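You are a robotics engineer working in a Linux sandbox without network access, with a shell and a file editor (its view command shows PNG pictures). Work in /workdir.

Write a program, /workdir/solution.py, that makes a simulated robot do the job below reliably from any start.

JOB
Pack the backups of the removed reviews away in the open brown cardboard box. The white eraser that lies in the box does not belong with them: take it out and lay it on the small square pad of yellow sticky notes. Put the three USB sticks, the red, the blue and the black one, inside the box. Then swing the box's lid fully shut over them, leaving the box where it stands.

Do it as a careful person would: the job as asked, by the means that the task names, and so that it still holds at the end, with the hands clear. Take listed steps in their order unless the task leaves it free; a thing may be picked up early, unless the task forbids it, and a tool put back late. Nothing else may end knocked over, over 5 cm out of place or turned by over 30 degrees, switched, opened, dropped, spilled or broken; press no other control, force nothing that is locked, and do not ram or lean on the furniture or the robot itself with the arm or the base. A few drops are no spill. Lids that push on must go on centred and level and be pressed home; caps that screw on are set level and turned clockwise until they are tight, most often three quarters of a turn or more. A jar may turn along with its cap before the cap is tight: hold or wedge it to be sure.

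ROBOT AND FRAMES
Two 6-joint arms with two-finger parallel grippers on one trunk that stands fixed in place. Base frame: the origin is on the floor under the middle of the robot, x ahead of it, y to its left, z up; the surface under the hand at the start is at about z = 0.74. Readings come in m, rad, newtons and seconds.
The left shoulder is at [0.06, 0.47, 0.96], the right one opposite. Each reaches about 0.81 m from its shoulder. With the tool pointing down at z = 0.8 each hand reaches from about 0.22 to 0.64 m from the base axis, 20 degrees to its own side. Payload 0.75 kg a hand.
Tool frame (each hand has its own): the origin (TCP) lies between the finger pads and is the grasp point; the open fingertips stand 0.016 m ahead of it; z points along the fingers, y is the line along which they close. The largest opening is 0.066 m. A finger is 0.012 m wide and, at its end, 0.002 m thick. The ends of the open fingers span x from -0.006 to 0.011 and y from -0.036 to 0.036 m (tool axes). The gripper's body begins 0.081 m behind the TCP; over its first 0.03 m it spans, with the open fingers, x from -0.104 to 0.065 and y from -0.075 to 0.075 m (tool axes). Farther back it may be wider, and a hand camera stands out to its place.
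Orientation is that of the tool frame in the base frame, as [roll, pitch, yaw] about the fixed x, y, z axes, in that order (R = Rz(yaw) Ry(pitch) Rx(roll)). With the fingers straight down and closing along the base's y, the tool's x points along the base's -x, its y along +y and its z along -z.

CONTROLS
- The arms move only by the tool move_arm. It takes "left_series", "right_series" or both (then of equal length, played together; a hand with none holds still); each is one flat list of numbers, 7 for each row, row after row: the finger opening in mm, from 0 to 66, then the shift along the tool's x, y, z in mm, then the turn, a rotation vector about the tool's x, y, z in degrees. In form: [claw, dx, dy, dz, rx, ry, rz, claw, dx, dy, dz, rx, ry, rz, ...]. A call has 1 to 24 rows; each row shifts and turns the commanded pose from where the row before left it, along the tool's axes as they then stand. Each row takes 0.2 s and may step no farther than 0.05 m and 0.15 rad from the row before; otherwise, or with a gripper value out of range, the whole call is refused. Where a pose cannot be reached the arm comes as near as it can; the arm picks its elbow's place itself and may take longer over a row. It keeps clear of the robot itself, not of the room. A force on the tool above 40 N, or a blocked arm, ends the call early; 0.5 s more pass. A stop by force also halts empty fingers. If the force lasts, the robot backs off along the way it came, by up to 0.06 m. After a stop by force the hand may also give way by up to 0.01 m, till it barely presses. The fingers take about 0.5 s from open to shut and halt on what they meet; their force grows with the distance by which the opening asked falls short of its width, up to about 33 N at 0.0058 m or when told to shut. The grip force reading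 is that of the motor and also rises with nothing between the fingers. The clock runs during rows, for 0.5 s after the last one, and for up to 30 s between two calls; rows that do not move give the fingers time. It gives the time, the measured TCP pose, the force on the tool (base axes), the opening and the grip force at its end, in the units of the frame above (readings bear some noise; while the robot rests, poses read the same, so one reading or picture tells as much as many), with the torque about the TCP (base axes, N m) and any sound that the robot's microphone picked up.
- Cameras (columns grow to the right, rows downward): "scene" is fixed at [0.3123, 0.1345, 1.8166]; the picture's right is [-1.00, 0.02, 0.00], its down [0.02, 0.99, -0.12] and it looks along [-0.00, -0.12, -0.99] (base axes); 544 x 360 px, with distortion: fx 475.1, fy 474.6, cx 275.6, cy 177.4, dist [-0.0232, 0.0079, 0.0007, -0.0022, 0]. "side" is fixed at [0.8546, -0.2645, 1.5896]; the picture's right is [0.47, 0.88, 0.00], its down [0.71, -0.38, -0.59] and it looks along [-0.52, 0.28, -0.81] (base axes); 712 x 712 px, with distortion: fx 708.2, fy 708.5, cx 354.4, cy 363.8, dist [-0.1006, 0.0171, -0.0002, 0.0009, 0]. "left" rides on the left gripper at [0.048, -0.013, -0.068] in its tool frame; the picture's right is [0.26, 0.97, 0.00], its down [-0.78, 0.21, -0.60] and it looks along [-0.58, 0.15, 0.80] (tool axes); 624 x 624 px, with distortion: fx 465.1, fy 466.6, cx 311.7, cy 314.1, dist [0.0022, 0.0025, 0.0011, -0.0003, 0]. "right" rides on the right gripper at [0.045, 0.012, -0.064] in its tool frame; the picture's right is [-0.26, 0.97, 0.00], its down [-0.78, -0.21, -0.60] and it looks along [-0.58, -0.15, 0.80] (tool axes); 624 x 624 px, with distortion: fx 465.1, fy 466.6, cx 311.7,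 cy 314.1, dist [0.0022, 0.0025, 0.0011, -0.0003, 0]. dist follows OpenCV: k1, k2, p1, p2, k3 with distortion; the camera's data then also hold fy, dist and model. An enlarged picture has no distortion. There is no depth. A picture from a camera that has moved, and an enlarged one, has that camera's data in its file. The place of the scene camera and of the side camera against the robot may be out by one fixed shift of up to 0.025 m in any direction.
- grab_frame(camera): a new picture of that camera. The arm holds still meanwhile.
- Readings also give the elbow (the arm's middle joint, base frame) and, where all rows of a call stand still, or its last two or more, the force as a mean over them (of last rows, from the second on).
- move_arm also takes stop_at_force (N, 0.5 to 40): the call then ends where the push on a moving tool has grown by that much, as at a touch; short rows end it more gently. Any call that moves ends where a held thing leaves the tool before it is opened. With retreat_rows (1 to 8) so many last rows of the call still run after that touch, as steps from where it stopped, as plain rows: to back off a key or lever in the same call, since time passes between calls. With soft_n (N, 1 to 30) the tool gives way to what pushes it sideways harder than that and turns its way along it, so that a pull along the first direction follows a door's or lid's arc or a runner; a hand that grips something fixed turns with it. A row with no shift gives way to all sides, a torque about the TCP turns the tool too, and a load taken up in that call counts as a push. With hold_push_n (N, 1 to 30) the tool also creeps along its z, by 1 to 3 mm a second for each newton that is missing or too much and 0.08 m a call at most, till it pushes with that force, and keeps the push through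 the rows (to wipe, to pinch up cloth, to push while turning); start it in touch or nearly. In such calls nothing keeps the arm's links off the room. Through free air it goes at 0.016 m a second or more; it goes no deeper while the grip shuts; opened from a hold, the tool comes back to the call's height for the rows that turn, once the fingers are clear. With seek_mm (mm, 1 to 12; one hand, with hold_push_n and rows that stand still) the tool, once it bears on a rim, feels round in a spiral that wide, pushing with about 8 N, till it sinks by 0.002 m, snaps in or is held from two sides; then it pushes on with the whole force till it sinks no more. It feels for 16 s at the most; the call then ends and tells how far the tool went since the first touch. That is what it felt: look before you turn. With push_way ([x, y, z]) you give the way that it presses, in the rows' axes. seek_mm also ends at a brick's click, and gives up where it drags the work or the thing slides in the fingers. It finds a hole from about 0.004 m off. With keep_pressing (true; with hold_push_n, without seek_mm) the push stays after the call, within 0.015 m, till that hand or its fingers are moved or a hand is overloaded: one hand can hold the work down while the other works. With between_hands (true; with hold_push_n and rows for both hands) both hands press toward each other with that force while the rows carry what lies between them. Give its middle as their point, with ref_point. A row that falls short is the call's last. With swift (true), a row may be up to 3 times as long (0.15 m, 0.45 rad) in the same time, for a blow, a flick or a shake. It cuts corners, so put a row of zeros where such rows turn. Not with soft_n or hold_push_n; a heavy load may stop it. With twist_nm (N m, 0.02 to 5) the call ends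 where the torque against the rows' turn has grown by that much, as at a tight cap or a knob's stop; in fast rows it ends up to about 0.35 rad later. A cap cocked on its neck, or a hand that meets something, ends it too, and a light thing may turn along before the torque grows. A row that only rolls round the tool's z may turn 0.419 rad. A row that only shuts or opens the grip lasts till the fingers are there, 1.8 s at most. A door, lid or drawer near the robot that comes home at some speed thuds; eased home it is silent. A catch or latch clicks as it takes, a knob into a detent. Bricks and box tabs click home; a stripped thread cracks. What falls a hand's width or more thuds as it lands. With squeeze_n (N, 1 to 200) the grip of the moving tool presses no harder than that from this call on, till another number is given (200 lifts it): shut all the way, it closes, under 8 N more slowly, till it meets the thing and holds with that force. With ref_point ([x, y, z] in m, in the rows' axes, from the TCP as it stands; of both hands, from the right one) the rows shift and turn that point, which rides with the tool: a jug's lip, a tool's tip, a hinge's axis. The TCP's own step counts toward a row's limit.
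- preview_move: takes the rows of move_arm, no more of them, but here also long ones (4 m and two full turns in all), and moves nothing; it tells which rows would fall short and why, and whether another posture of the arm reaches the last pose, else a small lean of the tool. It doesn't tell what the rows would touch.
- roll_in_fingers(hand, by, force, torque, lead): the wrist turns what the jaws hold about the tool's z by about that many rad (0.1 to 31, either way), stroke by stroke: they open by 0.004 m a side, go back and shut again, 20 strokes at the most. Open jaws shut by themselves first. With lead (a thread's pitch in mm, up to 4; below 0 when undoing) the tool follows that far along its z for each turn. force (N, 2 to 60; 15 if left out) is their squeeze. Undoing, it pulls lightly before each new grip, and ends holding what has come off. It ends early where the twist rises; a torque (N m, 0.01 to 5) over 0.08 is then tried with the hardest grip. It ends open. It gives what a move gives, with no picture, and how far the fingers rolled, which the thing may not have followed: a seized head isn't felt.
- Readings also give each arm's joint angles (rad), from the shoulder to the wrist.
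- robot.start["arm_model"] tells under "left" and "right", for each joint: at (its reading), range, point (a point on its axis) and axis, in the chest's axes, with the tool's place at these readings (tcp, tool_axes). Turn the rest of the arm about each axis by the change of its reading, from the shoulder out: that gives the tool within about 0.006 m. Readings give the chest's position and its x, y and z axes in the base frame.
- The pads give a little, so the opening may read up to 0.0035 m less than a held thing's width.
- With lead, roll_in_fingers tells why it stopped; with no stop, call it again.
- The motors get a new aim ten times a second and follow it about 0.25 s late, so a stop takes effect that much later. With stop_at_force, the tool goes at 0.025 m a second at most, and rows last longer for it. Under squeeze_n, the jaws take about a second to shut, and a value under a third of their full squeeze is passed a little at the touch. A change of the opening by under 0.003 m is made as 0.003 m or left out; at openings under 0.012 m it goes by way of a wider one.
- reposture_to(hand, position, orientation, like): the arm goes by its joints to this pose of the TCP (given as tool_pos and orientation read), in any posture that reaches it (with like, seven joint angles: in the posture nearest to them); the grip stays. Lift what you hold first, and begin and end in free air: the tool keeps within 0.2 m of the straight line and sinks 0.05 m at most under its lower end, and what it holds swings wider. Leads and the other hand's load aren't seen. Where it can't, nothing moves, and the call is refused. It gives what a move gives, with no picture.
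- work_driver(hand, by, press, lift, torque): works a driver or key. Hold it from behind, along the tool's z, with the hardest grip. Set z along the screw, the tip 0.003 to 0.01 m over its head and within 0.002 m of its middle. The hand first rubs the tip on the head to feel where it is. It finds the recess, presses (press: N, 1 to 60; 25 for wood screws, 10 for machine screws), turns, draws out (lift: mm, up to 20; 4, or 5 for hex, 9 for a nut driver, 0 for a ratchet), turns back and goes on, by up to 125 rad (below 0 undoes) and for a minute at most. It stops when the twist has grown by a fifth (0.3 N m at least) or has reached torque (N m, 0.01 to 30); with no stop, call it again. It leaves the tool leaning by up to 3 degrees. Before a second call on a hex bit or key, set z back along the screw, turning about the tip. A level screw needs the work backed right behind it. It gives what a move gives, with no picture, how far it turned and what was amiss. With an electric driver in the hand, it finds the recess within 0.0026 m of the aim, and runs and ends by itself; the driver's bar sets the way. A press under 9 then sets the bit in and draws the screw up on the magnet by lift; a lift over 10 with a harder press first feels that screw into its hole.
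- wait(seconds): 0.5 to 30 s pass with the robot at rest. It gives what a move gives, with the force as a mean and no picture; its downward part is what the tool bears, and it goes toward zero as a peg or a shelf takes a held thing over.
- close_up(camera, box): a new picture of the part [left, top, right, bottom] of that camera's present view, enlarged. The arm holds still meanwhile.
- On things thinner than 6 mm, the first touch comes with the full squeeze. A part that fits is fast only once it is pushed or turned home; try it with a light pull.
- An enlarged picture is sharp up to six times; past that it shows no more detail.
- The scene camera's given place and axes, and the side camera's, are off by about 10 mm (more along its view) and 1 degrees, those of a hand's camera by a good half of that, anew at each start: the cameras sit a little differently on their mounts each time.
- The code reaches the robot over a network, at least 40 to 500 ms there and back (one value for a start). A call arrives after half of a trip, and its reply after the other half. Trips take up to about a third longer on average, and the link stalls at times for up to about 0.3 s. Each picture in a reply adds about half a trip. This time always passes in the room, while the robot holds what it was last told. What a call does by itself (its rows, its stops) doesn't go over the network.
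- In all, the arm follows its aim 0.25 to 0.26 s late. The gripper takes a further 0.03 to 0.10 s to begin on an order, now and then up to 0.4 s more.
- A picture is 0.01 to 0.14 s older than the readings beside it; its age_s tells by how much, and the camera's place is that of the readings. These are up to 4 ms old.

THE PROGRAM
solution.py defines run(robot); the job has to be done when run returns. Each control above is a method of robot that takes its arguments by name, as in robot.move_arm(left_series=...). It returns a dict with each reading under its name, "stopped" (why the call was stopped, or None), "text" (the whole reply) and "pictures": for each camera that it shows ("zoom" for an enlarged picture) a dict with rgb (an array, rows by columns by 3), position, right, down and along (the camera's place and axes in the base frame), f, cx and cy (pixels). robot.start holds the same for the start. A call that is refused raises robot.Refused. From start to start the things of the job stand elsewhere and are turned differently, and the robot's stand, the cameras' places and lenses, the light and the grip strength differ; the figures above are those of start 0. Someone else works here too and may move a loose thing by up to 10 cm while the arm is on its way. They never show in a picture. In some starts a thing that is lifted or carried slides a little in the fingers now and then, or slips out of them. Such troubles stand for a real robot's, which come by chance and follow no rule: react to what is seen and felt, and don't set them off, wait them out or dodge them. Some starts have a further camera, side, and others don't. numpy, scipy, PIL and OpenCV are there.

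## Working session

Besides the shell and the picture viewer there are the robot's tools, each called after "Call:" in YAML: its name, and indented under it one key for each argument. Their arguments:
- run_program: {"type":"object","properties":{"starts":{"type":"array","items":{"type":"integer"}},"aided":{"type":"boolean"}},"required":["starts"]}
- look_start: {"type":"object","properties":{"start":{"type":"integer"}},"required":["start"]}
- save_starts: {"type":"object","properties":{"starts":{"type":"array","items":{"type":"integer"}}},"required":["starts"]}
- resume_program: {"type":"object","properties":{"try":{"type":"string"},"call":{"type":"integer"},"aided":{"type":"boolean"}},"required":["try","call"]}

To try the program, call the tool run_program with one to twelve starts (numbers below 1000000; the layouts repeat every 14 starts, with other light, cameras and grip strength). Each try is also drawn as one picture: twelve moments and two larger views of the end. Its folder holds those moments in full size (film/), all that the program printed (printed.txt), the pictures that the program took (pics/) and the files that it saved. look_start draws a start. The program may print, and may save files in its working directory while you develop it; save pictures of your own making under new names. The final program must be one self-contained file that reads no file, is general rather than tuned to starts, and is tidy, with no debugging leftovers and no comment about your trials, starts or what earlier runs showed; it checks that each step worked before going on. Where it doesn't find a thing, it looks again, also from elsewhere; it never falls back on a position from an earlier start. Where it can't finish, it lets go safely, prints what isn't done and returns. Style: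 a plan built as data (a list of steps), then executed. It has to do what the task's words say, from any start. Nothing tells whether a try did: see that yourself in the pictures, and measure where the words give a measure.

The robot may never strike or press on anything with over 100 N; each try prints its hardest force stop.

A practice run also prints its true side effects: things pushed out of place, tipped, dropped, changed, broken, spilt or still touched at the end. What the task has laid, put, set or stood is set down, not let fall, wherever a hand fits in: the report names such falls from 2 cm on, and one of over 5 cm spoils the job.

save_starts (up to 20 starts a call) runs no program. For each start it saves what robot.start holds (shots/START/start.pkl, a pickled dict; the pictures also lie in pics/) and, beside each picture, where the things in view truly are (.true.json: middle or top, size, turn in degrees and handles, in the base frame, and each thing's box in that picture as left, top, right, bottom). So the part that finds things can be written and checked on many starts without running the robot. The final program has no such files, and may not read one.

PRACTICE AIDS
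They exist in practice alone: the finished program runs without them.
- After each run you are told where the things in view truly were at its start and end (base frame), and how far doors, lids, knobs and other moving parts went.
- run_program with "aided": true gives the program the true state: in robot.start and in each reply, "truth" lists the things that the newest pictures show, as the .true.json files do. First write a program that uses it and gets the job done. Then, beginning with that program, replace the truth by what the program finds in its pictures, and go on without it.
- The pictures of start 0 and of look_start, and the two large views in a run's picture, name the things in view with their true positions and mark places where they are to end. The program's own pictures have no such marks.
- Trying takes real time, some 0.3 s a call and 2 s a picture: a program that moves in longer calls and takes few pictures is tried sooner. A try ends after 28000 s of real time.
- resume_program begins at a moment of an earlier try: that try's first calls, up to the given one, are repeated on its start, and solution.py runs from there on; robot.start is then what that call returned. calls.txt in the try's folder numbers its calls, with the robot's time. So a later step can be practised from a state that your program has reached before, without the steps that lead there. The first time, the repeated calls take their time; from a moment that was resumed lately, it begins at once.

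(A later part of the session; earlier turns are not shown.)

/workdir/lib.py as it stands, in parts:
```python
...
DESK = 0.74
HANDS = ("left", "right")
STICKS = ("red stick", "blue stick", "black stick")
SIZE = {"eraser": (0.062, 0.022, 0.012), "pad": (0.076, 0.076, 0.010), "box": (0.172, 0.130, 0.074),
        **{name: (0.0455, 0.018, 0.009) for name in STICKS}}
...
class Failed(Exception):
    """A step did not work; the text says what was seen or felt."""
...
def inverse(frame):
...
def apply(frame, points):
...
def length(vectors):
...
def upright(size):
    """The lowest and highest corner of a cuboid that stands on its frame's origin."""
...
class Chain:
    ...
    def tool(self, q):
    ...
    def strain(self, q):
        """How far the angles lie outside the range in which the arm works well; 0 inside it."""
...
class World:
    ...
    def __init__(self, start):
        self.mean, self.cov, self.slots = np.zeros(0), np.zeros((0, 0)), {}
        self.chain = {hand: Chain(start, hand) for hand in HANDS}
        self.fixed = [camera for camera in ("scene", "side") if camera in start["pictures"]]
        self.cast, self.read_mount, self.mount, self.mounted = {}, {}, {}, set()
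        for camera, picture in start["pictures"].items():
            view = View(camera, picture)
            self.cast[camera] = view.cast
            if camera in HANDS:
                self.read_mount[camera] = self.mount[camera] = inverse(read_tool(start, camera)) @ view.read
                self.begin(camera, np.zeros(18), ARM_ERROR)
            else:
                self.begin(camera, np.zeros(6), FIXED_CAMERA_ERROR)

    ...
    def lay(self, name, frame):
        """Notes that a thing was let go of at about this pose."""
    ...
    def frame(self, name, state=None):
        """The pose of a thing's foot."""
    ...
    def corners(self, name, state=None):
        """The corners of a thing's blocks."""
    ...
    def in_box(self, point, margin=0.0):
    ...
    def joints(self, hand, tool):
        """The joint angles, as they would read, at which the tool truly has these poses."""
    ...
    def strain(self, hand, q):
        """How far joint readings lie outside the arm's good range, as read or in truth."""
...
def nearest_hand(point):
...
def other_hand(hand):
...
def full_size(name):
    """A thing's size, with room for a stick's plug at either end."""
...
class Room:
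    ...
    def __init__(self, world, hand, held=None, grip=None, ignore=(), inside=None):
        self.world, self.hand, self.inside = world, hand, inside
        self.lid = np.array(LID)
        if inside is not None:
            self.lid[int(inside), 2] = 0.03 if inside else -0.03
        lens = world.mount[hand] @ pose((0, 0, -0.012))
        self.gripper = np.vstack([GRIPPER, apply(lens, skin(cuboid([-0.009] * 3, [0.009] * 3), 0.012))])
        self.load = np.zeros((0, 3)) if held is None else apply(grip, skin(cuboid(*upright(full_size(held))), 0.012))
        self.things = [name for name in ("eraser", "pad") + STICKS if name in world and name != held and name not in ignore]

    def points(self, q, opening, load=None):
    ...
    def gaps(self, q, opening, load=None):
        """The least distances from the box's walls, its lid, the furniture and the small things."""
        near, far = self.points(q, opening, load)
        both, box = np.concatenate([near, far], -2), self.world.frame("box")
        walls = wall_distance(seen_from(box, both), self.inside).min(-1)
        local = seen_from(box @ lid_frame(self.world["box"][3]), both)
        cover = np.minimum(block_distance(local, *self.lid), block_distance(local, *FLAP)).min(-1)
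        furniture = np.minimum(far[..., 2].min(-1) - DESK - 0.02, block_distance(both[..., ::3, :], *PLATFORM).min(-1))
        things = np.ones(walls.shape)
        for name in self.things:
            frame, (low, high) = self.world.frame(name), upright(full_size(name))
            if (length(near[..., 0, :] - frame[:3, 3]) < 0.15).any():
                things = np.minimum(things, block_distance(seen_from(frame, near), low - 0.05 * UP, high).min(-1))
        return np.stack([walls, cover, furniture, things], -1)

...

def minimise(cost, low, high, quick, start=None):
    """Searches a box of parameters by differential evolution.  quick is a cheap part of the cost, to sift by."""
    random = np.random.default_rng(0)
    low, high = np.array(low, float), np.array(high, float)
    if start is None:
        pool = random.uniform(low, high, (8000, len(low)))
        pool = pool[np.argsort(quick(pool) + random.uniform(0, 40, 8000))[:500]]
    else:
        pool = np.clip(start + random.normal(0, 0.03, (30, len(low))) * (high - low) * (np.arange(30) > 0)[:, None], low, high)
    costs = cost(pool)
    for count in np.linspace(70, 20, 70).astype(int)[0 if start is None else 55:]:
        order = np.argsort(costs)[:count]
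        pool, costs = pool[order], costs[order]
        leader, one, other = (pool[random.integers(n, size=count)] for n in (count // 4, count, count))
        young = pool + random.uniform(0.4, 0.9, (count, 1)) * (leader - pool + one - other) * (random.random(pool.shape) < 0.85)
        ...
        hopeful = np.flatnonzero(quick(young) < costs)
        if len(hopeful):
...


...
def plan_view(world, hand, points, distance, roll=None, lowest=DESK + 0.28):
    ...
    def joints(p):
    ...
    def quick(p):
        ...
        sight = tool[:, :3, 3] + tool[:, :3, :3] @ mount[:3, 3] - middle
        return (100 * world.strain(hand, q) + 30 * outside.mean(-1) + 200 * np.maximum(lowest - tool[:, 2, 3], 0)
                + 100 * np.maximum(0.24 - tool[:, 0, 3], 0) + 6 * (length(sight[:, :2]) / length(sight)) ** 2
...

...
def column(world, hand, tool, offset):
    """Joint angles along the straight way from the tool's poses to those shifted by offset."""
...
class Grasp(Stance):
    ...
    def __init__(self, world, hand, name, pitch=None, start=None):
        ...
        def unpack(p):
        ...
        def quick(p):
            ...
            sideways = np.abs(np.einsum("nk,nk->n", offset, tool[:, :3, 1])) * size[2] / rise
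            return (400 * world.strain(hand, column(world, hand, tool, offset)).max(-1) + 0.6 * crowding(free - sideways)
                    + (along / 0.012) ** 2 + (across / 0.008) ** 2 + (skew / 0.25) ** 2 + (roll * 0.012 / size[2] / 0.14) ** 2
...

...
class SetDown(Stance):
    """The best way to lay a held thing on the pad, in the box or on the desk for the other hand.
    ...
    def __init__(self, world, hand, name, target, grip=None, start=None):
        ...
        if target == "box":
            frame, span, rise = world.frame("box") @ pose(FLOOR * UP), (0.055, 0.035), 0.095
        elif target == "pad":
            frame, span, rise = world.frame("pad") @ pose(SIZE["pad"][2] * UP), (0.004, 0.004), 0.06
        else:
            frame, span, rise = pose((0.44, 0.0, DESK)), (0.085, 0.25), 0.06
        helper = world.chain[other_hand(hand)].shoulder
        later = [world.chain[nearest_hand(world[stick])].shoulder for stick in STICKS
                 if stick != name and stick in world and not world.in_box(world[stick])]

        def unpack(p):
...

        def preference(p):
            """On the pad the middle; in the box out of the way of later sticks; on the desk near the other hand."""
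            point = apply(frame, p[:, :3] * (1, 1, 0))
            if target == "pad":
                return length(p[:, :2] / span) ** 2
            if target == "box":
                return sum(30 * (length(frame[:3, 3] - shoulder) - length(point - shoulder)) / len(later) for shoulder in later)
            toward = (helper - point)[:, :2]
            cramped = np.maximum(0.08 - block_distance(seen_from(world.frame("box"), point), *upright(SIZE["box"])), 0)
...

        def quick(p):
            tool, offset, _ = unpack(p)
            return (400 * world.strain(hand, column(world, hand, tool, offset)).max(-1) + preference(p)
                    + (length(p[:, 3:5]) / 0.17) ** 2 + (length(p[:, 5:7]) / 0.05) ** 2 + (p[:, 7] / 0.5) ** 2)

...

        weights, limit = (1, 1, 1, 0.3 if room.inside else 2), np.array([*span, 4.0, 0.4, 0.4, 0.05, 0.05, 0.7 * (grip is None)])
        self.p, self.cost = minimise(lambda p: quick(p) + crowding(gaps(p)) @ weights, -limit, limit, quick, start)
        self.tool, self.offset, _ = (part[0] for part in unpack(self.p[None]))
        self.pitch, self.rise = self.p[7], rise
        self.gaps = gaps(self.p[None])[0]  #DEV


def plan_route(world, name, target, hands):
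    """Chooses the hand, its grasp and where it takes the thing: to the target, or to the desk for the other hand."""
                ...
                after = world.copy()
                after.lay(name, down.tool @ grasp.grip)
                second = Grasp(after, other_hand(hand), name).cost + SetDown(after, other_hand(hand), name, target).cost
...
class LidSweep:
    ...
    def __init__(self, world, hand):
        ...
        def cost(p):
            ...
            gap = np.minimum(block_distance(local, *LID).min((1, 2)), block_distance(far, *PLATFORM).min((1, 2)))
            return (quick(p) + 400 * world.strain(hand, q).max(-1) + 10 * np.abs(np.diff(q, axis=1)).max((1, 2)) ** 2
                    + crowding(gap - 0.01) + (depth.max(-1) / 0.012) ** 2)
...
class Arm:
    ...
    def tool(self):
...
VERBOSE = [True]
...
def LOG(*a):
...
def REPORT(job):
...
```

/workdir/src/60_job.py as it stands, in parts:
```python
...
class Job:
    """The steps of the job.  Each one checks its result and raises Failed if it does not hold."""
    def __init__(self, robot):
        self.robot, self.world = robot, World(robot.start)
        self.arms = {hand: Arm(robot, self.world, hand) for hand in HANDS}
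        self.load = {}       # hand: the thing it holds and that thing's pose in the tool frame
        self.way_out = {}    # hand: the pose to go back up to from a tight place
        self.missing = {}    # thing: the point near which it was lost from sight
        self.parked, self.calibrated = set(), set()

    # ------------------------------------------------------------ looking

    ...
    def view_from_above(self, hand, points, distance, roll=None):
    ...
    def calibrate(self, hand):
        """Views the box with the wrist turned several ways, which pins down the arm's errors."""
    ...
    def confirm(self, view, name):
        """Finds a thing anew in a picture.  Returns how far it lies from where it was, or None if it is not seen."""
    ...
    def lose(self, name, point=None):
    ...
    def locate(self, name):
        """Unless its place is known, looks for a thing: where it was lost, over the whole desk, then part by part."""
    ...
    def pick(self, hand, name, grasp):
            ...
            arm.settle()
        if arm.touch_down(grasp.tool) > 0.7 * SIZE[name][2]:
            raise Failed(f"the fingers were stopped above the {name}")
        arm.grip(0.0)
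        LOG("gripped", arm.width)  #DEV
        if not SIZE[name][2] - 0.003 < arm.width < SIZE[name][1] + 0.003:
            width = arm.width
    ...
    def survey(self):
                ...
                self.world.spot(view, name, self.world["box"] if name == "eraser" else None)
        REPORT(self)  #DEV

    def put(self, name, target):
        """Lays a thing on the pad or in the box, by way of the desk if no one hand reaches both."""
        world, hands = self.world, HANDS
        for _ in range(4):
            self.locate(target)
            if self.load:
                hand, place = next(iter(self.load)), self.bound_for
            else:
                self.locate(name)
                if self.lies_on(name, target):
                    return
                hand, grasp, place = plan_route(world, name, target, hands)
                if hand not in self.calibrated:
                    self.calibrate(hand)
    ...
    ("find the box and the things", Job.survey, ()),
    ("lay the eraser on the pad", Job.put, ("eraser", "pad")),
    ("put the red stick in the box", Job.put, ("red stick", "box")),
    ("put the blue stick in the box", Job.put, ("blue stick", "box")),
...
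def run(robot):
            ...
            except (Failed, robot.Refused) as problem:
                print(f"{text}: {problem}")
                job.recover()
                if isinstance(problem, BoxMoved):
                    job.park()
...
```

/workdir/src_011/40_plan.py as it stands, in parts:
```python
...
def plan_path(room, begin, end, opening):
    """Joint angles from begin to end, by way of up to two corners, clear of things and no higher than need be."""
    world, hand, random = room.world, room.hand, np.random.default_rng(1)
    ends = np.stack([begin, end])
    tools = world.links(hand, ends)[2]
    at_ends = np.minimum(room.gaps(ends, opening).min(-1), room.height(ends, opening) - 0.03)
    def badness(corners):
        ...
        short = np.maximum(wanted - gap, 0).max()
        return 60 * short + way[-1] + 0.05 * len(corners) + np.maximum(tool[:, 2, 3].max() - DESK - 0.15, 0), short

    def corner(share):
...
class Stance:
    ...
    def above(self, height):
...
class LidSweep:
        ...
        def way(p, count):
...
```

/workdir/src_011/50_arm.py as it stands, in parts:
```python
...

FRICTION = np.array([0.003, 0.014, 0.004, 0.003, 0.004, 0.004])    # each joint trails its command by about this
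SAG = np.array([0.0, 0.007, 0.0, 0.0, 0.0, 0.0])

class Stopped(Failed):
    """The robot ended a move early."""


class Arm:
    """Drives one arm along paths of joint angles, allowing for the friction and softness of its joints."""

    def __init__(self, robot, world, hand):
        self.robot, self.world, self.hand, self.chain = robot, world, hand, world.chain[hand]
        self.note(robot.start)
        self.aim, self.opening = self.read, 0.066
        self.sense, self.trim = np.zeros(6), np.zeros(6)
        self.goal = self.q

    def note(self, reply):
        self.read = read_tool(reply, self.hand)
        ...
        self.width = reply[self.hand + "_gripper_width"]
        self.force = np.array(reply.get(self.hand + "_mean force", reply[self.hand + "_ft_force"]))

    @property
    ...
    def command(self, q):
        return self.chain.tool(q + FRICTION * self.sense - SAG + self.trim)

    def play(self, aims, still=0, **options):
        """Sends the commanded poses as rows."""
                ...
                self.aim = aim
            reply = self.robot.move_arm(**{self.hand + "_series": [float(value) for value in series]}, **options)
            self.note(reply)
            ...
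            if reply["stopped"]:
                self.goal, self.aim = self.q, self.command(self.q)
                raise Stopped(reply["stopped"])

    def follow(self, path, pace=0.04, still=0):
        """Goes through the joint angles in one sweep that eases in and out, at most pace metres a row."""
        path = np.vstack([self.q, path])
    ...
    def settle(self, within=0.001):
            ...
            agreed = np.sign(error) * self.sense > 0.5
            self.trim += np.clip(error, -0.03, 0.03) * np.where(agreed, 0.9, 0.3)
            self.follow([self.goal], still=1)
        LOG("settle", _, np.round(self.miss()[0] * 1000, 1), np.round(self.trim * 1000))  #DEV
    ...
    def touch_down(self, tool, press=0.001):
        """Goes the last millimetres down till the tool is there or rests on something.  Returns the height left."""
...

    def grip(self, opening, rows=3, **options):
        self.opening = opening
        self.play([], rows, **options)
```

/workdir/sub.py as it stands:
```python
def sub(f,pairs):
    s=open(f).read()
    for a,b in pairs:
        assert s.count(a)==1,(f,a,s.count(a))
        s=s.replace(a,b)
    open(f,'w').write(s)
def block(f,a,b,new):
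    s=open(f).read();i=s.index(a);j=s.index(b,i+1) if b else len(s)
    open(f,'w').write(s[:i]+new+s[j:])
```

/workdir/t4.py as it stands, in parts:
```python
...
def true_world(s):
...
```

View /workdir/v/a.png

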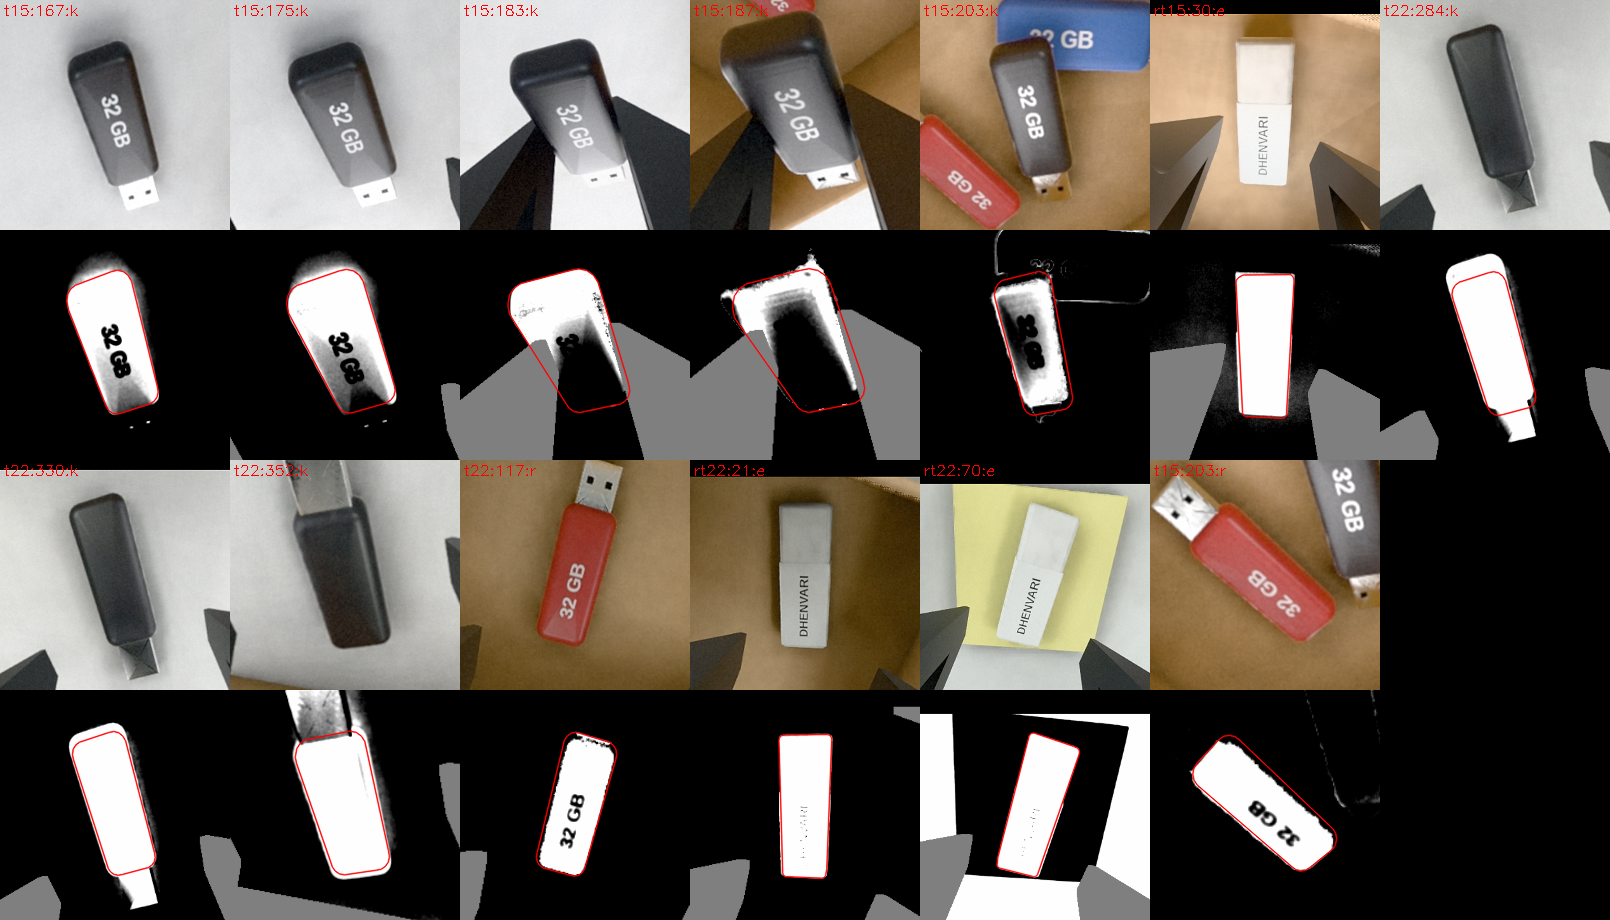

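```bash
cd /workdir && cat t6.py; sed -n 1,25p t4.py
```

```text
from t4 import *
VERBOSE[0]=True
for s in map(int,sys.argv[1:]):
    W=true_world(s);print('==',s,W['box'])
    for n in ('eraser',)+STICKS:
        if n not in W or 'pad' not in W:continue
        tg='pad' if n=='eraser' else 'box'
        while 1:
            t0=time.time();h,g,p=plan_route(W,n,tg);d=SetDown(W,h,n,p,g.grip)
            print('  >',n,h,p,'%.1fs'%(time.time()-t0),'G %.1f'%g.cost,'S',fmt(d))
            W.lay(n,d.tool@g.grip)
            if p==tg:break
from t3 import *
def true_world(s):
    st=pickle.load(open(f'shots/{s}/start.pkl','rb'));T=truth(s);W=World(st)
    g=lambda n:[t for t in T if t['name']==n]
    stt=lambda t,l:np.r_[t['centre'][:2],np.radians(t['yaw']),l]
    W.begin('box',stt(g('cardboard box')[0],LID_OPEN),[1e-3]*4)
    if g('eraser'):W.begin('eraser',stt(g('eraser')[0],FLOOR),[1e-3]*4)
    else:W.begin('eraser',np.r_[apply(W.frame('box'),[(.04,0,0)])[0,:2],W['box'][2]+.28,FLOOR],[1e-3]*4)
    if g('sticky notes'):W.begin('pad',stt(g('sticky notes')[0],0),[1e-3]*4)
    for n,t in zip(STICKS,sorted(g('usb stick'),key=lambda t:-t['centre'][1])):W.begin(n,stt(t,0),[1e-3]*4)
    return W
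def fmt(g):
    return 'cost %.1f gaps %s p %s'%(g.cost,np.round(np.minimum(g.gaps*1000,99)).astype(int),np.round(g.p,3))
if __name__=='__main__':
  print(len(FINGER),len(GRIPPER),len(WRIST_LINK),len(FOREARM))
  for s in map(int,sys.argv[1:]):
    W=true_world(s);print('==',s,W['box'])
    for n in ('eraser',)+STICKS:
        if n not in W or 'pad' not in W:continue
        h='left' if n=='eraser' or W[n][1]>0.05 else 'right';tg='pad' if n=='eraser' else 'box'
        t0=time.time();a=SetDown(W,h,n,tg);g=Grasp(W,h,n,a.pitch);d=SetDown(W,h,n,tg,g.grip)
        print(n,h,'%.1fs'%(time.time()-t0),'ideal %.1f pitch %.2f'%(a.cost,a.pitch));print('    G',fmt(g));print('    S',fmt(d))
        F=d.tool@g.grip;W.begin(n,np.r_[F[:2,3],np.arctan2(F[1,0],F[0,0]),FLOOR if tg=='box' else .01],[1e-3]*4)
    for h in HANDS:
        t0=time.time();L=LidSweep(W,h);print('lid',h,'%.1fs'%(time.time()-t0),'%.1f'%L.cost,L.p,L.depth)
```

```bash
cd /workdir && cat > t6.py <<'E'
from t4 import *
import lib
VERBOSE[0]=False
for s in map(int,sys.argv[2:]):
    W=true_world(s);print('==',s,W['box'][:3])
    if 'pad' not in W or any(n not in W for n in STICKS):continue
    for n in ('eraser',)+STICKS:
        tg='pad' if n=='eraser' else 'box';hands=HANDS
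        if n=='red stick' and int(sys.argv[1]):keep_room(W)
        while 1:
            t0=time.time();h,g,p=plan_route(W,n,tg,hands);d=SetDown(W,h,n,p,g.grip)
            print('  >',n[:5],h[0],p,'%.1fs'%(time.time()-t0),'G %.1f'%g.cost,np.round(np.minimum(g.gaps*1000,99)).astype(int),'bend %.2f'%W.joints(h,g.tool)[2],'S %.1f'%d.cost,np.round(np.minimum(d.gaps*1000,99)).astype(int),'bend %.2f'%W.joints(h,d.tool)[2],np.round(d.p[:5],2))
            W.lay(n,d.tool@g.grip);hands=(other_hand(h),)
            if p==tg:break
E
python3 - <<'E'
from sub import *
sub('src/30_world.py',[
("self.cast, self.read_mount, self.mount, self.mounted = {}, {}, {}, set()\n","self.cast, self.read_mount, self.mount, self.mounted = {}, {}, {}, set()\n        self.reserved = {}    # stick: the place kept free for it, in the box's frame\n"),
])
sub('src/40_plan.py',[
('''        self.things = [name for name in ("eraser", "pad") + STICKS if name in world and name != held and name not in ignore]
''','''        others = [name for name in ("eraser", "pad") + STICKS if name in world and name != held and name not in ignore]
        self.things = [(name, world.frame(name)) for name in others]
'''),
('''        for name in self.things:
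            frame, (low, high) = self.world.frame(name), upright(full_size(name))
''','''        for name, frame in self.things:
            low, high = upright(full_size(name))
'''),
('''def minimise(''','''def awkwardness(world, hand, q):
    """The cost of postures: barred beyond the joints' range, and worse with a straight elbow, which feels forces badly."""
    return 400 * world.strain(hand, q) + 10 * np.maximum(0.9 - q[..., 2], 0) ** 2


def minimise('''),
('''(400 * world.strain(hand, column(world, hand, tool, offset)).max(-1) + 0.6''','''(awkwardness(world, hand, column(world, hand, tool, offset)).max(-1) + 0.6'''),
('''(400 * world.strain(hand, column(world, hand, tool, offset)).max(-1) + pref''','''(awkwardness(world, hand, column(world, hand, tool, offset)).max(-1) + pref'''),
("(100 * world.strain(hand, q) + 30","(awkwardness(world, hand, q) / 4 + 30"),
("return (quick(p) + 400 * world.strain(hand, q).max(-1)","return (quick(p) + awkwardness(world, hand, q).max(-1)"),
('''(0.055, 0.035), 0.095
''','''(0.055, 0.035), 0.095
            room.things += [(stick, world.frame("box") @ world.reserved[stick]) for stick, _ in room.things
                            if stick in world.reserved and not world.in_box(world[stick])]
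'''),
('''        later = [world.chain[nearest_hand(world[stick])].shoulder for stick in STICKS
                 if stick != name and stick in world and not world.in_box(world[stick])]
''',''),
('''On the pad the middle; in the box out of the way of later sticks; on the desk near the other hand.''','''The middle of the pad or the box; on the desk a place near the other hand.'''),
('''            point = apply(frame, p[:, :3] * (1, 1, 0))
            if target == "pad":
                return length(p[:, :2] / span) ** 2
            if target == "box":
                return sum(30 * (length(frame[:3, 3] - shoulder) - length(point - shoulder)) / len(later) for shoulder in later)
''','''            if target != "desk":
                return length(p[:, :2] / span) ** 2 * (1 if target == "pad" else 0.2)
            point = apply(frame, p[:, :3] * (1, 1, 0))
'''),
('''        self.tool, self.offset, _ = (part[0] for part in unpack(self.p[None]))
        self.pitch, self.rise = self.p[7], rise
''','''        self.tool, self.offset, held = (part[0] for part in unpack(self.p[None]))
        self.place, self.pitch, self.rise = self.tool @ held, self.p[7], rise
'''),
("0.3 if room.inside else 2","0.5 if room.inside else 2"),
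('''def plan_route(''','''def keep_room(world):
    """Shares out the box's floor among the sticks, so that the first ones leave room for the last."""
    world.reserved = {}
    for name in 2 * [name for name in STICKS[::-1] if name in world]:
        down = SetDown(world, nearest_hand(world[name]), name, "box")
        if down.cost < 20:
            world.reserved[name] = inverse(world.frame("box")) @ down.place


def plan_route('''),
("after.lay(name, down.tool @ grasp.grip)","after.lay(name, down.place)"),
])
E
python3 build.py lib /dev/null; (python3 t6.py 1 0 1 2 3 4 5 6 > v/a.txt & python3 t6.py 1 7 8 9 10 11 12 13 > v/b.txt; wait); cat v/a.txt v/b.txt
```

```text
== 0 [ 0.399   0.054  -1.5708]
  > erase l pad 3.7s G 9.9 [ 7  8 66 99] bend 0.91 S 0.2 [70 63 75 54] bend 1.24 [-0.   -0.   -0.79  0.    0.01]
  > red s l box 4.2s G 1.2 [42 36 66 27] bend 1.63 S 2.3 [20 22 64  9] bend 1.11 [ 0.   -0.   -1.57  0.04  0.  ]
  > blue  r box 3.3s G 0.9 [67 99 38 99] bend 1.70 S 7.1 [13 28 53  9] bend 0.46 [-0.04 -0.01 -1.57  0.06 -0.26]
  > black r box 3.4s G 0.7 [99 99 64 99] bend 1.25 S 4.4 [10 35 49  8] bend 0.65 [ 0.04 -0.   -1.59  0.08  0.05]
== 1 [0.46   0.007  2.9496]
  > erase l pad 3.5s G 10.2 [ 7  9 66 99] bend 0.77 S 0.0 [99 99 72 99] bend 1.82 [-0.    0.   -0.16  0.   -0.  ]
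  > red s l box 11.4s G 1.4 [37 99 41 62] bend 1.13 S 10.5 [ 7 37 56  3] bend 0.61 [ 0.05 -0.01 -1.67 -0.15  0.23]
  > blue  l box 6.5s G 11.0 [26 12 17 85] bend 0.44 S 6.6 [13 17 72  7] bend 0.68 [ 0.02 -0.01 -1.85  0.25 -0.1 ]
  > black r box 11.7s G 2.8 [39 18 33 99] bend 1.53 S 10.4 [12  5 56  9] bend 0.49 [-0.02 -0.   -2.18  0.2  -0.14]
== 2 [0.427  0.039  1.4661]
  > erase l pad 3.9s G 10.5 [ 8  7 65 67] bend 0.84 S 0.3 [39 64 76 65] bend 1.36 [-0.   -0.   -2.12  0.02  0.  ]
  > red s l box 5.2s G 0.7 [99 97 60 49] bend 1.86 S 3.9 [10 24 66  8] bend 0.73 [ 0.04 -0.02 -1.57  0.03  0.04]
  > blue  r box 15.6s G 0.9 [49 61 52 76] bend 1.43 S 12.1 [ 8 13 62  3] bend 0.41 [ 0.01 -0.01 -1.83  0.16  0.23]
  > black r box 3.8s G 0.7 [98 97 53 99] bend 1.70 S 7.3 [ 9 13 62  8] bend 0.43 [-0.03 -0.02 -1.59  0.05  0.07]
== 3 [0.413  0.051  1.6406]
  > erase l pad 3.9s G 9.9 [ 7  8 61 99] bend 0.96 S 0.0 [99 99 70 99] bend 1.46 [-0.   -0.   -1.65  0.   -0.  ]
  > red s l box 7.4s G 0.9 [99 95 35 99] bend 2.08 S 8.2 [ 9 29 60  3] bend 0.71 [-0.05 -0.02 -1.53 -0.1  -0.22]
  > blue  r box 14.4s G 1.4 [68 39 36 99] bend 1.56 S 10.6 [ 8  7 47  8] bend 0.50 [ 0.03 -0.01 -0.84  0.05  0.21]
  > black r box 6.4s G 0.8 [99 99 51 99] bend 1.21 S 8.2 [11 13 64  6] bend 0.42 [-0.01 -0.02 -1.57  0.1   0.16]
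== 4 [0.47   0.008  1.9897]
  > erase l pad 3.6s G 11.1 [ 7  8 63 99] bend 0.68 S 0.0 [82 99 69 99] bend 1.52 [-0.    0.    1.02  0.   -0.  ]
  > red s l box 15.5s G 1.4 [99 98 24 99] bend 1.92 S 14.2 [ 3 24 72  3] bend 0.48 [ 0.04 -0.02 -1.57  0.28  0.02]
  > blue  l box 7.1s G 7.1 [78 36 11 99] bend 0.46 S 6.4 [15 16 69  5] bend 0.60 [ 0.01 -0.01 -1.59  0.14 -0.15]
  > black r box 14.7s G 1.6 [44 24 41 99] bend 1.62 S 12.6 [ 9  4 63 10] bend 0.42 [-0.02 -0.01 -1.56  0.17  0.17]
== 5 [0.44   0.038  0.3491]
  > erase l pad 6.4s G 14.9 [ 7  5 66 81] bend 0.43 S 0.0 [99 99 78 99] bend 1.79 [-0.  0.  3. -0. -0.]
  > red s l box 4.3s G 5.9 [99 99 12 99] bend 2.10 S 3.9 [14 14 57 16] bend 0.78 [ 0.04 -0.01 -1.02  0.12  0.11]
  > blue  r box 3.7s G 2.1 [15 92 66 67] bend 1.23 S 7.1 [10 33 64  4] bend 0.51 [ 0.   -0.01 -1.57  0.06  0.12]
  > black r box 3.5s G 0.7 [99 99 67 99] bend 1.43 S 4.8 [10 35 64  6] bend 0.66 [-0.03 -0.   -1.57  0.06  0.02]
== 6 [0.444  0.008  2.0071]
  > erase l pad 3.6s G 10.4 [ 7  8 65 99] bend 0.75 S 0.1 [57 94 71 99] bend 1.26 [ 0.  0. -1.  0.  0.]
  > red s l box 4.4s G 0.8 [51 77 67 66] bend 1.70 S 7.6 [14 19 68  2] bend 0.54 [-0.   -0.01 -1.47 -0.1  -0.11]
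  > blue  r box 8.7s G 1.4 [68 65 67 15] bend 1.18 S 14.5 [14  4 64  4] bend 0.47 [ 0.03 -0.01 -1.99 -0.22  0.2 ]
  > black r box 6.7s G 0.8 [99 99 47 99] bend 1.00 S 10.5 [ 8  7 62  5] bend 0.48 [-0.03 -0.01 -1.59  0.11  0.05]
== 7 [ 0.33   -0.016   2.4609]
  > erase l pad 3.5s G 10.0 [ 7  8 40 99] bend 1.08 S 0.0 [89 99 76 99] bend 1.27 [-0.    0.    2.93  0.    0.  ]
  > red s l box 4.4s G 0.6 [87 99 62 99] bend 1.85 S 4.6 [11 28 63  7] bend 0.84 [-0.04 -0.01 -1.57  0.04 -0.16]
  > blue  r box 4.5s G 0.9 [48 41 63 60] bend 1.50 S 2.9 [14 23 52 11] bend 0.82 [ 0.03 -0.01 -1.58 -0.02  0.08]
  > black r box 4.4s G 0.7 [88 59 48 99] bend 1.95 S 2.2 [20 19 69 11] bend 0.83 [-0.   -0.   -1.57  0.03 -0.01]
== 8 [ 0.446   0.092  -1.5533]
  > erase l pad 3.6s G 9.9 [ 7  8 65 64] bend 0.96 S 0.2 [52 48 77 99] bend 1.08 [-0.    0.    2.96  0.01  0.01]
  > red s l box 4.3s G 0.7 [99 99 66 46] bend 1.42 S 1.8 [17 24 70 15] bend 1.20 [-0.03 -0.   -1.56  0.03 -0.03]
  > blue  r desk 13.4s G 2.1 [28 27 63 99] bend 0.74 S 2.7 [41 73 65 58] bend 1.30 [-0.08 -0.06 -1.05  0.    0.01]
  > blue  l box 4.1s G 3.0 [15 84 32 75] bend 0.89 S 7.0 [19 17 72  3] bend 1.13 [-0.    0.01 -1.3  -0.21  0.13]
  > black r desk 11.9s G 0.6 [96 99 64 99] bend 1.54 S 2.7 [36 74 66 99] bend 1.27 [-0.08 -0.06 -1.1   0.01  0.01]
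  > black l box 4.4s G 2.9 [16 84 34 99] bend 0.81 S 3.8 [13 22 67  6] bend 1.03 [ 0.04  0.01 -1.6  -0.05  0.08]
== 9 [ 0.392   0.036  -0.0698]
  > erase l pad 3.8s G 11.2 [ 7  7 65 71] bend 0.67 S 0.0 [99 99 79 99] bend 1.82 [-0.    0.    3.97  0.   -0.  ]
  > red s l box 4.2s G 0.9 [68 36 64 99] bend 1.45 S 2.5 [19 17 67 11] bend 0.79 [ 0.   -0.01 -1.57 -0.02  0.04]
  > blue  r box 3.4s G 1.2 [28 99 59 44] bend 1.49 S 4.1 [12 32 61  9] bend 0.70 [ 0.04 -0.   -1.6  -0.04  0.14]
  > black r box 3.6s G 0.7 [97 99 67 99] bend 1.24 S 3.2 [12 30 64  9] bend 0.82 [-0.04 -0.   -1.56  0.05 -0.09]
== 10 [ 0.437   0.091  -0.3665]
  > erase l pad 3.7s G 10.2 [ 7  8 65 99] bend 0.79 S 0.0 [99 71 79 99] bend 1.41 [-0.   -0.   -1.19  0.    0.  ]
  > red s l box 4.6s G 1.1 [57 49 28 99] bend 2.07 S 4.5 [12 22 66  7] bend 0.81 [ 0.04 -0.01 -1.58 -0.05  0.13]
  > blue  r desk 13.9s G 0.7 [99 99 45 99] bend 1.95 S 1.6 [32 99 67 99] bend 1.14 [-0.08 -0.03 -1.21  0.02  0.02]
  > blue  l box 4.4s G 1.8 [17 72 64 99] bend 0.79 S 2.4 [21 21 72  9] bend 0.86 [ 0.01 -0.   -1.57  0.06  0.02]
  > black r desk 8.8s G 0.6 [99 99 65 99] bend 1.54 S 1.6 [31 99 67 83] bend 1.14 [-0.08 -0.03 -1.21  0.02  0.02]
  > black l box 4.8s G 1.8 [17 73 64 99] bend 0.78 S 2.7 [14 26 68 10] bend 0.98 [-0.03 -0.01 -1.56  0.04 -0.07]
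== 11 [ 0.429   0.016  -1.7453]
  > erase l pad 3.8s G 10.3 [ 7  9 62 72] bend 0.75 S 0.1 [57 55 77 99] bend 0.93 [-0.   -0.   -1.3   0.01  0.01]
  > red s l box 5.0s G 0.7 [71 99 45 99] bend 1.94 S 2.0 [18 24 71 12] bend 0.83 [-0.   -0.   -1.57  0.03 -0.01]
  > blue  r box 4.2s G 2.0 [32 19 54 99] bend 0.96 S 6.3 [13 29 56 10] bend 0.51 [-0.05 -0.   -1.51 -0.09 -0.24]
  > black r box 4.9s G 0.7 [99 99 67 99] bend 1.25 S 3.2 [12 32 67  9] bend 0.73 [ 0.03 -0.   -1.59  0.05  0.04]
== 12 [0.443  0.114  0.1571]
  > erase l pad 3.9s G 10.3 [ 7  8 65 99] bend 0.83 S 0.1 [94 59 78 99] bend 1.64 [-0.  0.  3.  0.  0.]
  > red s l box 4.3s G 2.0 [39 21 23 99] bend 2.01 S 1.3 [20 20 71 99] bend 0.93 [-0.01 -0.   -1.57  0.04 -0.01]
  > blue  r desk 7.9s G 0.7 [99 99 56 99] bend 1.29 S 1.8 [36 81 56 99] bend 1.11 [-0.08 -0.04  2.   -0.01 -0.  ]
  > blue  l box 4.2s G 1.9 [27 88 55 99] bend 0.70 S 3.0 [15 18 68 13] bend 0.86 [ 0.03 -0.01 -1.57  0.11  0.04]
  > black r desk 7.7s G 0.7 [99 99 55 99] bend 1.95 S 1.8 [37 82 55 99] bend 1.12 [-0.08 -0.04  2.01 -0.01 -0.  ]
  > black l box 4.4s G 1.8 [27 88 55 99] bend 0.70 S 5.3 [11 21 67  7] bend 1.00 [-0.04 -0.02 -1.59  0.1  -0.16]
== 13 [0.355  0.027  3.0892]
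  > erase l pad 3.6s G 10.0 [ 7  8 50 99] bend 1.25 S 0.0 [99 99 75 99] bend 1.93 [ 0.   -0.    1.03  0.   -0.  ]
  > red s l box 4.5s G 1.3 [30 99 26 99] bend 1.82 S 5.1 [12 25 48  4] bend 1.19 [ 0.04 -0.01 -1.58 -0.03  0.13]
  > blue  r box 4.0s G 8.5 [25 10 56 99] bend 1.11 S 6.0 [12 13 65  9] bend 0.54 [-0.04  0.01 -0.91 -0.05 -0.14]
  > black r box 3.9s G 4.4 [99 66 13 99] bend 1.88 S 5.6 [18 18 49  7] bend 0.57 [ 0.    0.   -1.32 -0.18 -0.11]
```

```bash
cd /workdir && python3 - <<'E'
from sub import *
sub('src/40_plan.py',[
("0.5 if room.inside else 2","0.3 if room.inside else 2"),
('''        down = SetDown(world, nearest_hand(world[name]), name, "box")
        if down.cost < 20:
            world.reserved[name] = inverse(world.frame("box")) @ down.place
''','''        nearest = nearest_hand(world[name])
        down = SetDown(world, nearest, name, "box")
        if down.cost > 12:
            down = min(down, SetDown(world, other_hand(nearest), name, "box"), key=lambda down: down.cost)
        world.reserved[name] = inverse(world.frame("box")) @ down.place
'''),
('''        return 60 * short + way[-1] + 0.05 * len(corners) + np.maximum(tool[:, 2, 3].max() - DESK - 0.15, 0), short
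''','''        exposed = np.maximum(tool[:, 2, 3].max() - DESK - 0.15, 0) + 4 * loaded * np.maximum(0.33 - tool[:, 0, 3], 0).mean()
        return 60 * short + way[-1] + 0.05 * len(corners) + exposed, short
'''),
("    ends = np.stack([begin, end])\n","    ends, loaded = np.stack([begin, end]), len(room.load) > 0\n"),
('clear of things and no higher than need be."""','clear of things, low, and with a load over the desk."""'),
])
block('src/50_arm.py','FRICTION =','    def note','''class Stopped(Failed):
    """The robot ended a move early."""


class Arm:
    """Drives one arm along paths of joint angles, allowing for the friction and softness of its joints."""

    def __init__(self, robot, world, hand, arms):
        self.robot, self.world, self.hand, self.chain, self.arms = robot, world, hand, world.chain[hand], arms
        self.note(robot.start)
        self.aim, self.goal, self.opening = self.read, self.q, 0.066
        self.sense = np.zeros(6)    # the way each joint last moved, -1 to 1
        self.trim = np.zeros(6)     # what is added to the commands to cancel the joints' lasting errors

''')
sub('src/50_arm.py',[
('''        self.force = np.array(reply.get(self.hand + "_mean force", reply[self.hand + "_ft_force"]))
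''','''        self.force = np.array(reply.get(self.hand + "_mean force", reply[self.hand + "_ft_force"]))  #DEV
'''),
('''        return self.chain.tool(q + FRICTION * self.sense - SAG + self.trim)
''','''        """The pose to ask for so that the joints come to rest at q.  The shoulder's drag and sag grow with the reach."""
        reach = self.chain.upper * np.sin(q[1]) + self.chain.fore * np.sin(q[1] + q[2])
        drag = np.array([0.003, 0.004 + 0.033 * reach, 0.006, 0.003, 0.004, 0.004])
        return self.chain.tool(q + drag * self.sense - (0, 0.027 * reach, 0, 0, 0, 0) + self.trim)
'''),
('''                self.goal, self.aim = self.q, self.command(self.q)
                raise Stopped(reply["stopped"])

    def follow(self, path, pace=0.04, still=0):
''','''                for arm in self.arms.values():
                    arm.note(reply)
                    arm.aim = arm.read
                raise Stopped(reply["stopped"])

    def follow(self, path, pace=0.04, still=0):
        """Goes through the joint angles.  Near full reach friction alone can stop a move by force, so it goes on once."""
        try:
            self.sweep(path, pace, still)
        except Stopped as stop:
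            if "force" not in str(stop) or self.q[2] > 0.9:
                raise
            passed = length(np.asarray(path) - self.q).argmin()
            self.sweep(path[min(passed + 1, len(path) - 1):], pace / 2, still)

    def sweep(self, path, pace, still):
'''),
("            self.trim += np.clip(error, -0.03, 0.03) * np.where(agreed, 0.9, 0.3)\n","            self.trim = np.clip(self.trim + np.clip(error, -0.02, 0.02) * np.where(agreed, 0.8, 0.3), -0.035, 0.035)\n"),
('''        self.opening = opening
        self.play([], rows, **options)
''','''        """Sets the fingers' opening while the arm rests without pushing any way."""
        self.opening, self.sense = opening, np.zeros(6)
        for _ in range(3):
            with contextlib.suppress(Stopped):
                return self.play([self.command(self.q)], rows - 1)
'''),
("rows=3, **options):","rows=3):"),
("def play(self, aims, still=0, **options):","def play(self, aims, still=0):"),
(" for value in series]}, **options)"," for value in series]})"),
])
sub('src/60_job.py',[
("        self.arms = {hand: Arm(robot, self.world, hand) for hand in HANDS}\n","        self.arms = {}\n        for hand in HANDS:\n            self.arms[hand] = Arm(robot, self.world, hand, self.arms)\n"),
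("        self.parked, self.calibrated = set(), set()\n","        self.parked, self.calibrated = set(), set()\n        self.bound_for = None\n"),
('''        if arm.touch_down(grasp.tool) > 0.7 * SIZE[name][2]:
            raise Failed(f"the fingers were stopped above the {name}")
''','''        if arm.touch_down(grasp.tool) > SIZE[name][2]:
            raise Failed(f"the fingers were stopped above the {name}")
'''),
("if not SIZE[name][2] - 0.003 < arm.width < SIZE[name][1] + 0.003:","if min(abs(arm.width + 0.001 - side) for side in SIZE[name][1:]) > 0.0025:"),
('''        REPORT(self)  #DEV
''','''        REPORT(self)  #DEV

    def revisit(self, name):
        """Takes a close look at a thing from above."""
        self.locate(name)
        hand = nearest_hand(self.world[name] + 0.08)
        self.calibrate(hand)
        view = self.view_from_above(hand, self.world.corners(name)[:8], 0.3)
        if self.confirm(view, name) is None:
            self.lose(name)
            raise Failed(f"the {name} is not where it was")

    def share_out(self):
        keep_room(self.world)
'''),
('''    ("lay the eraser on the pad"''','''    ("look at the pad", Job.revisit, ("pad",)),
    ("lay the eraser on the pad"'''),
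('''    ("put the red stick''','''    ("choose the sticks' places in the box", Job.share_out, ()),
    ("put the red stick'''),
('''                print(f"{text}: {problem}")
''','''                print(f"{text}: {problem}")
                LOG("PROBLEM", problem)  #DEV
'''),
])
E
python3 build.py dev && python3 -c "import solution"
```

```text
(no output)
```

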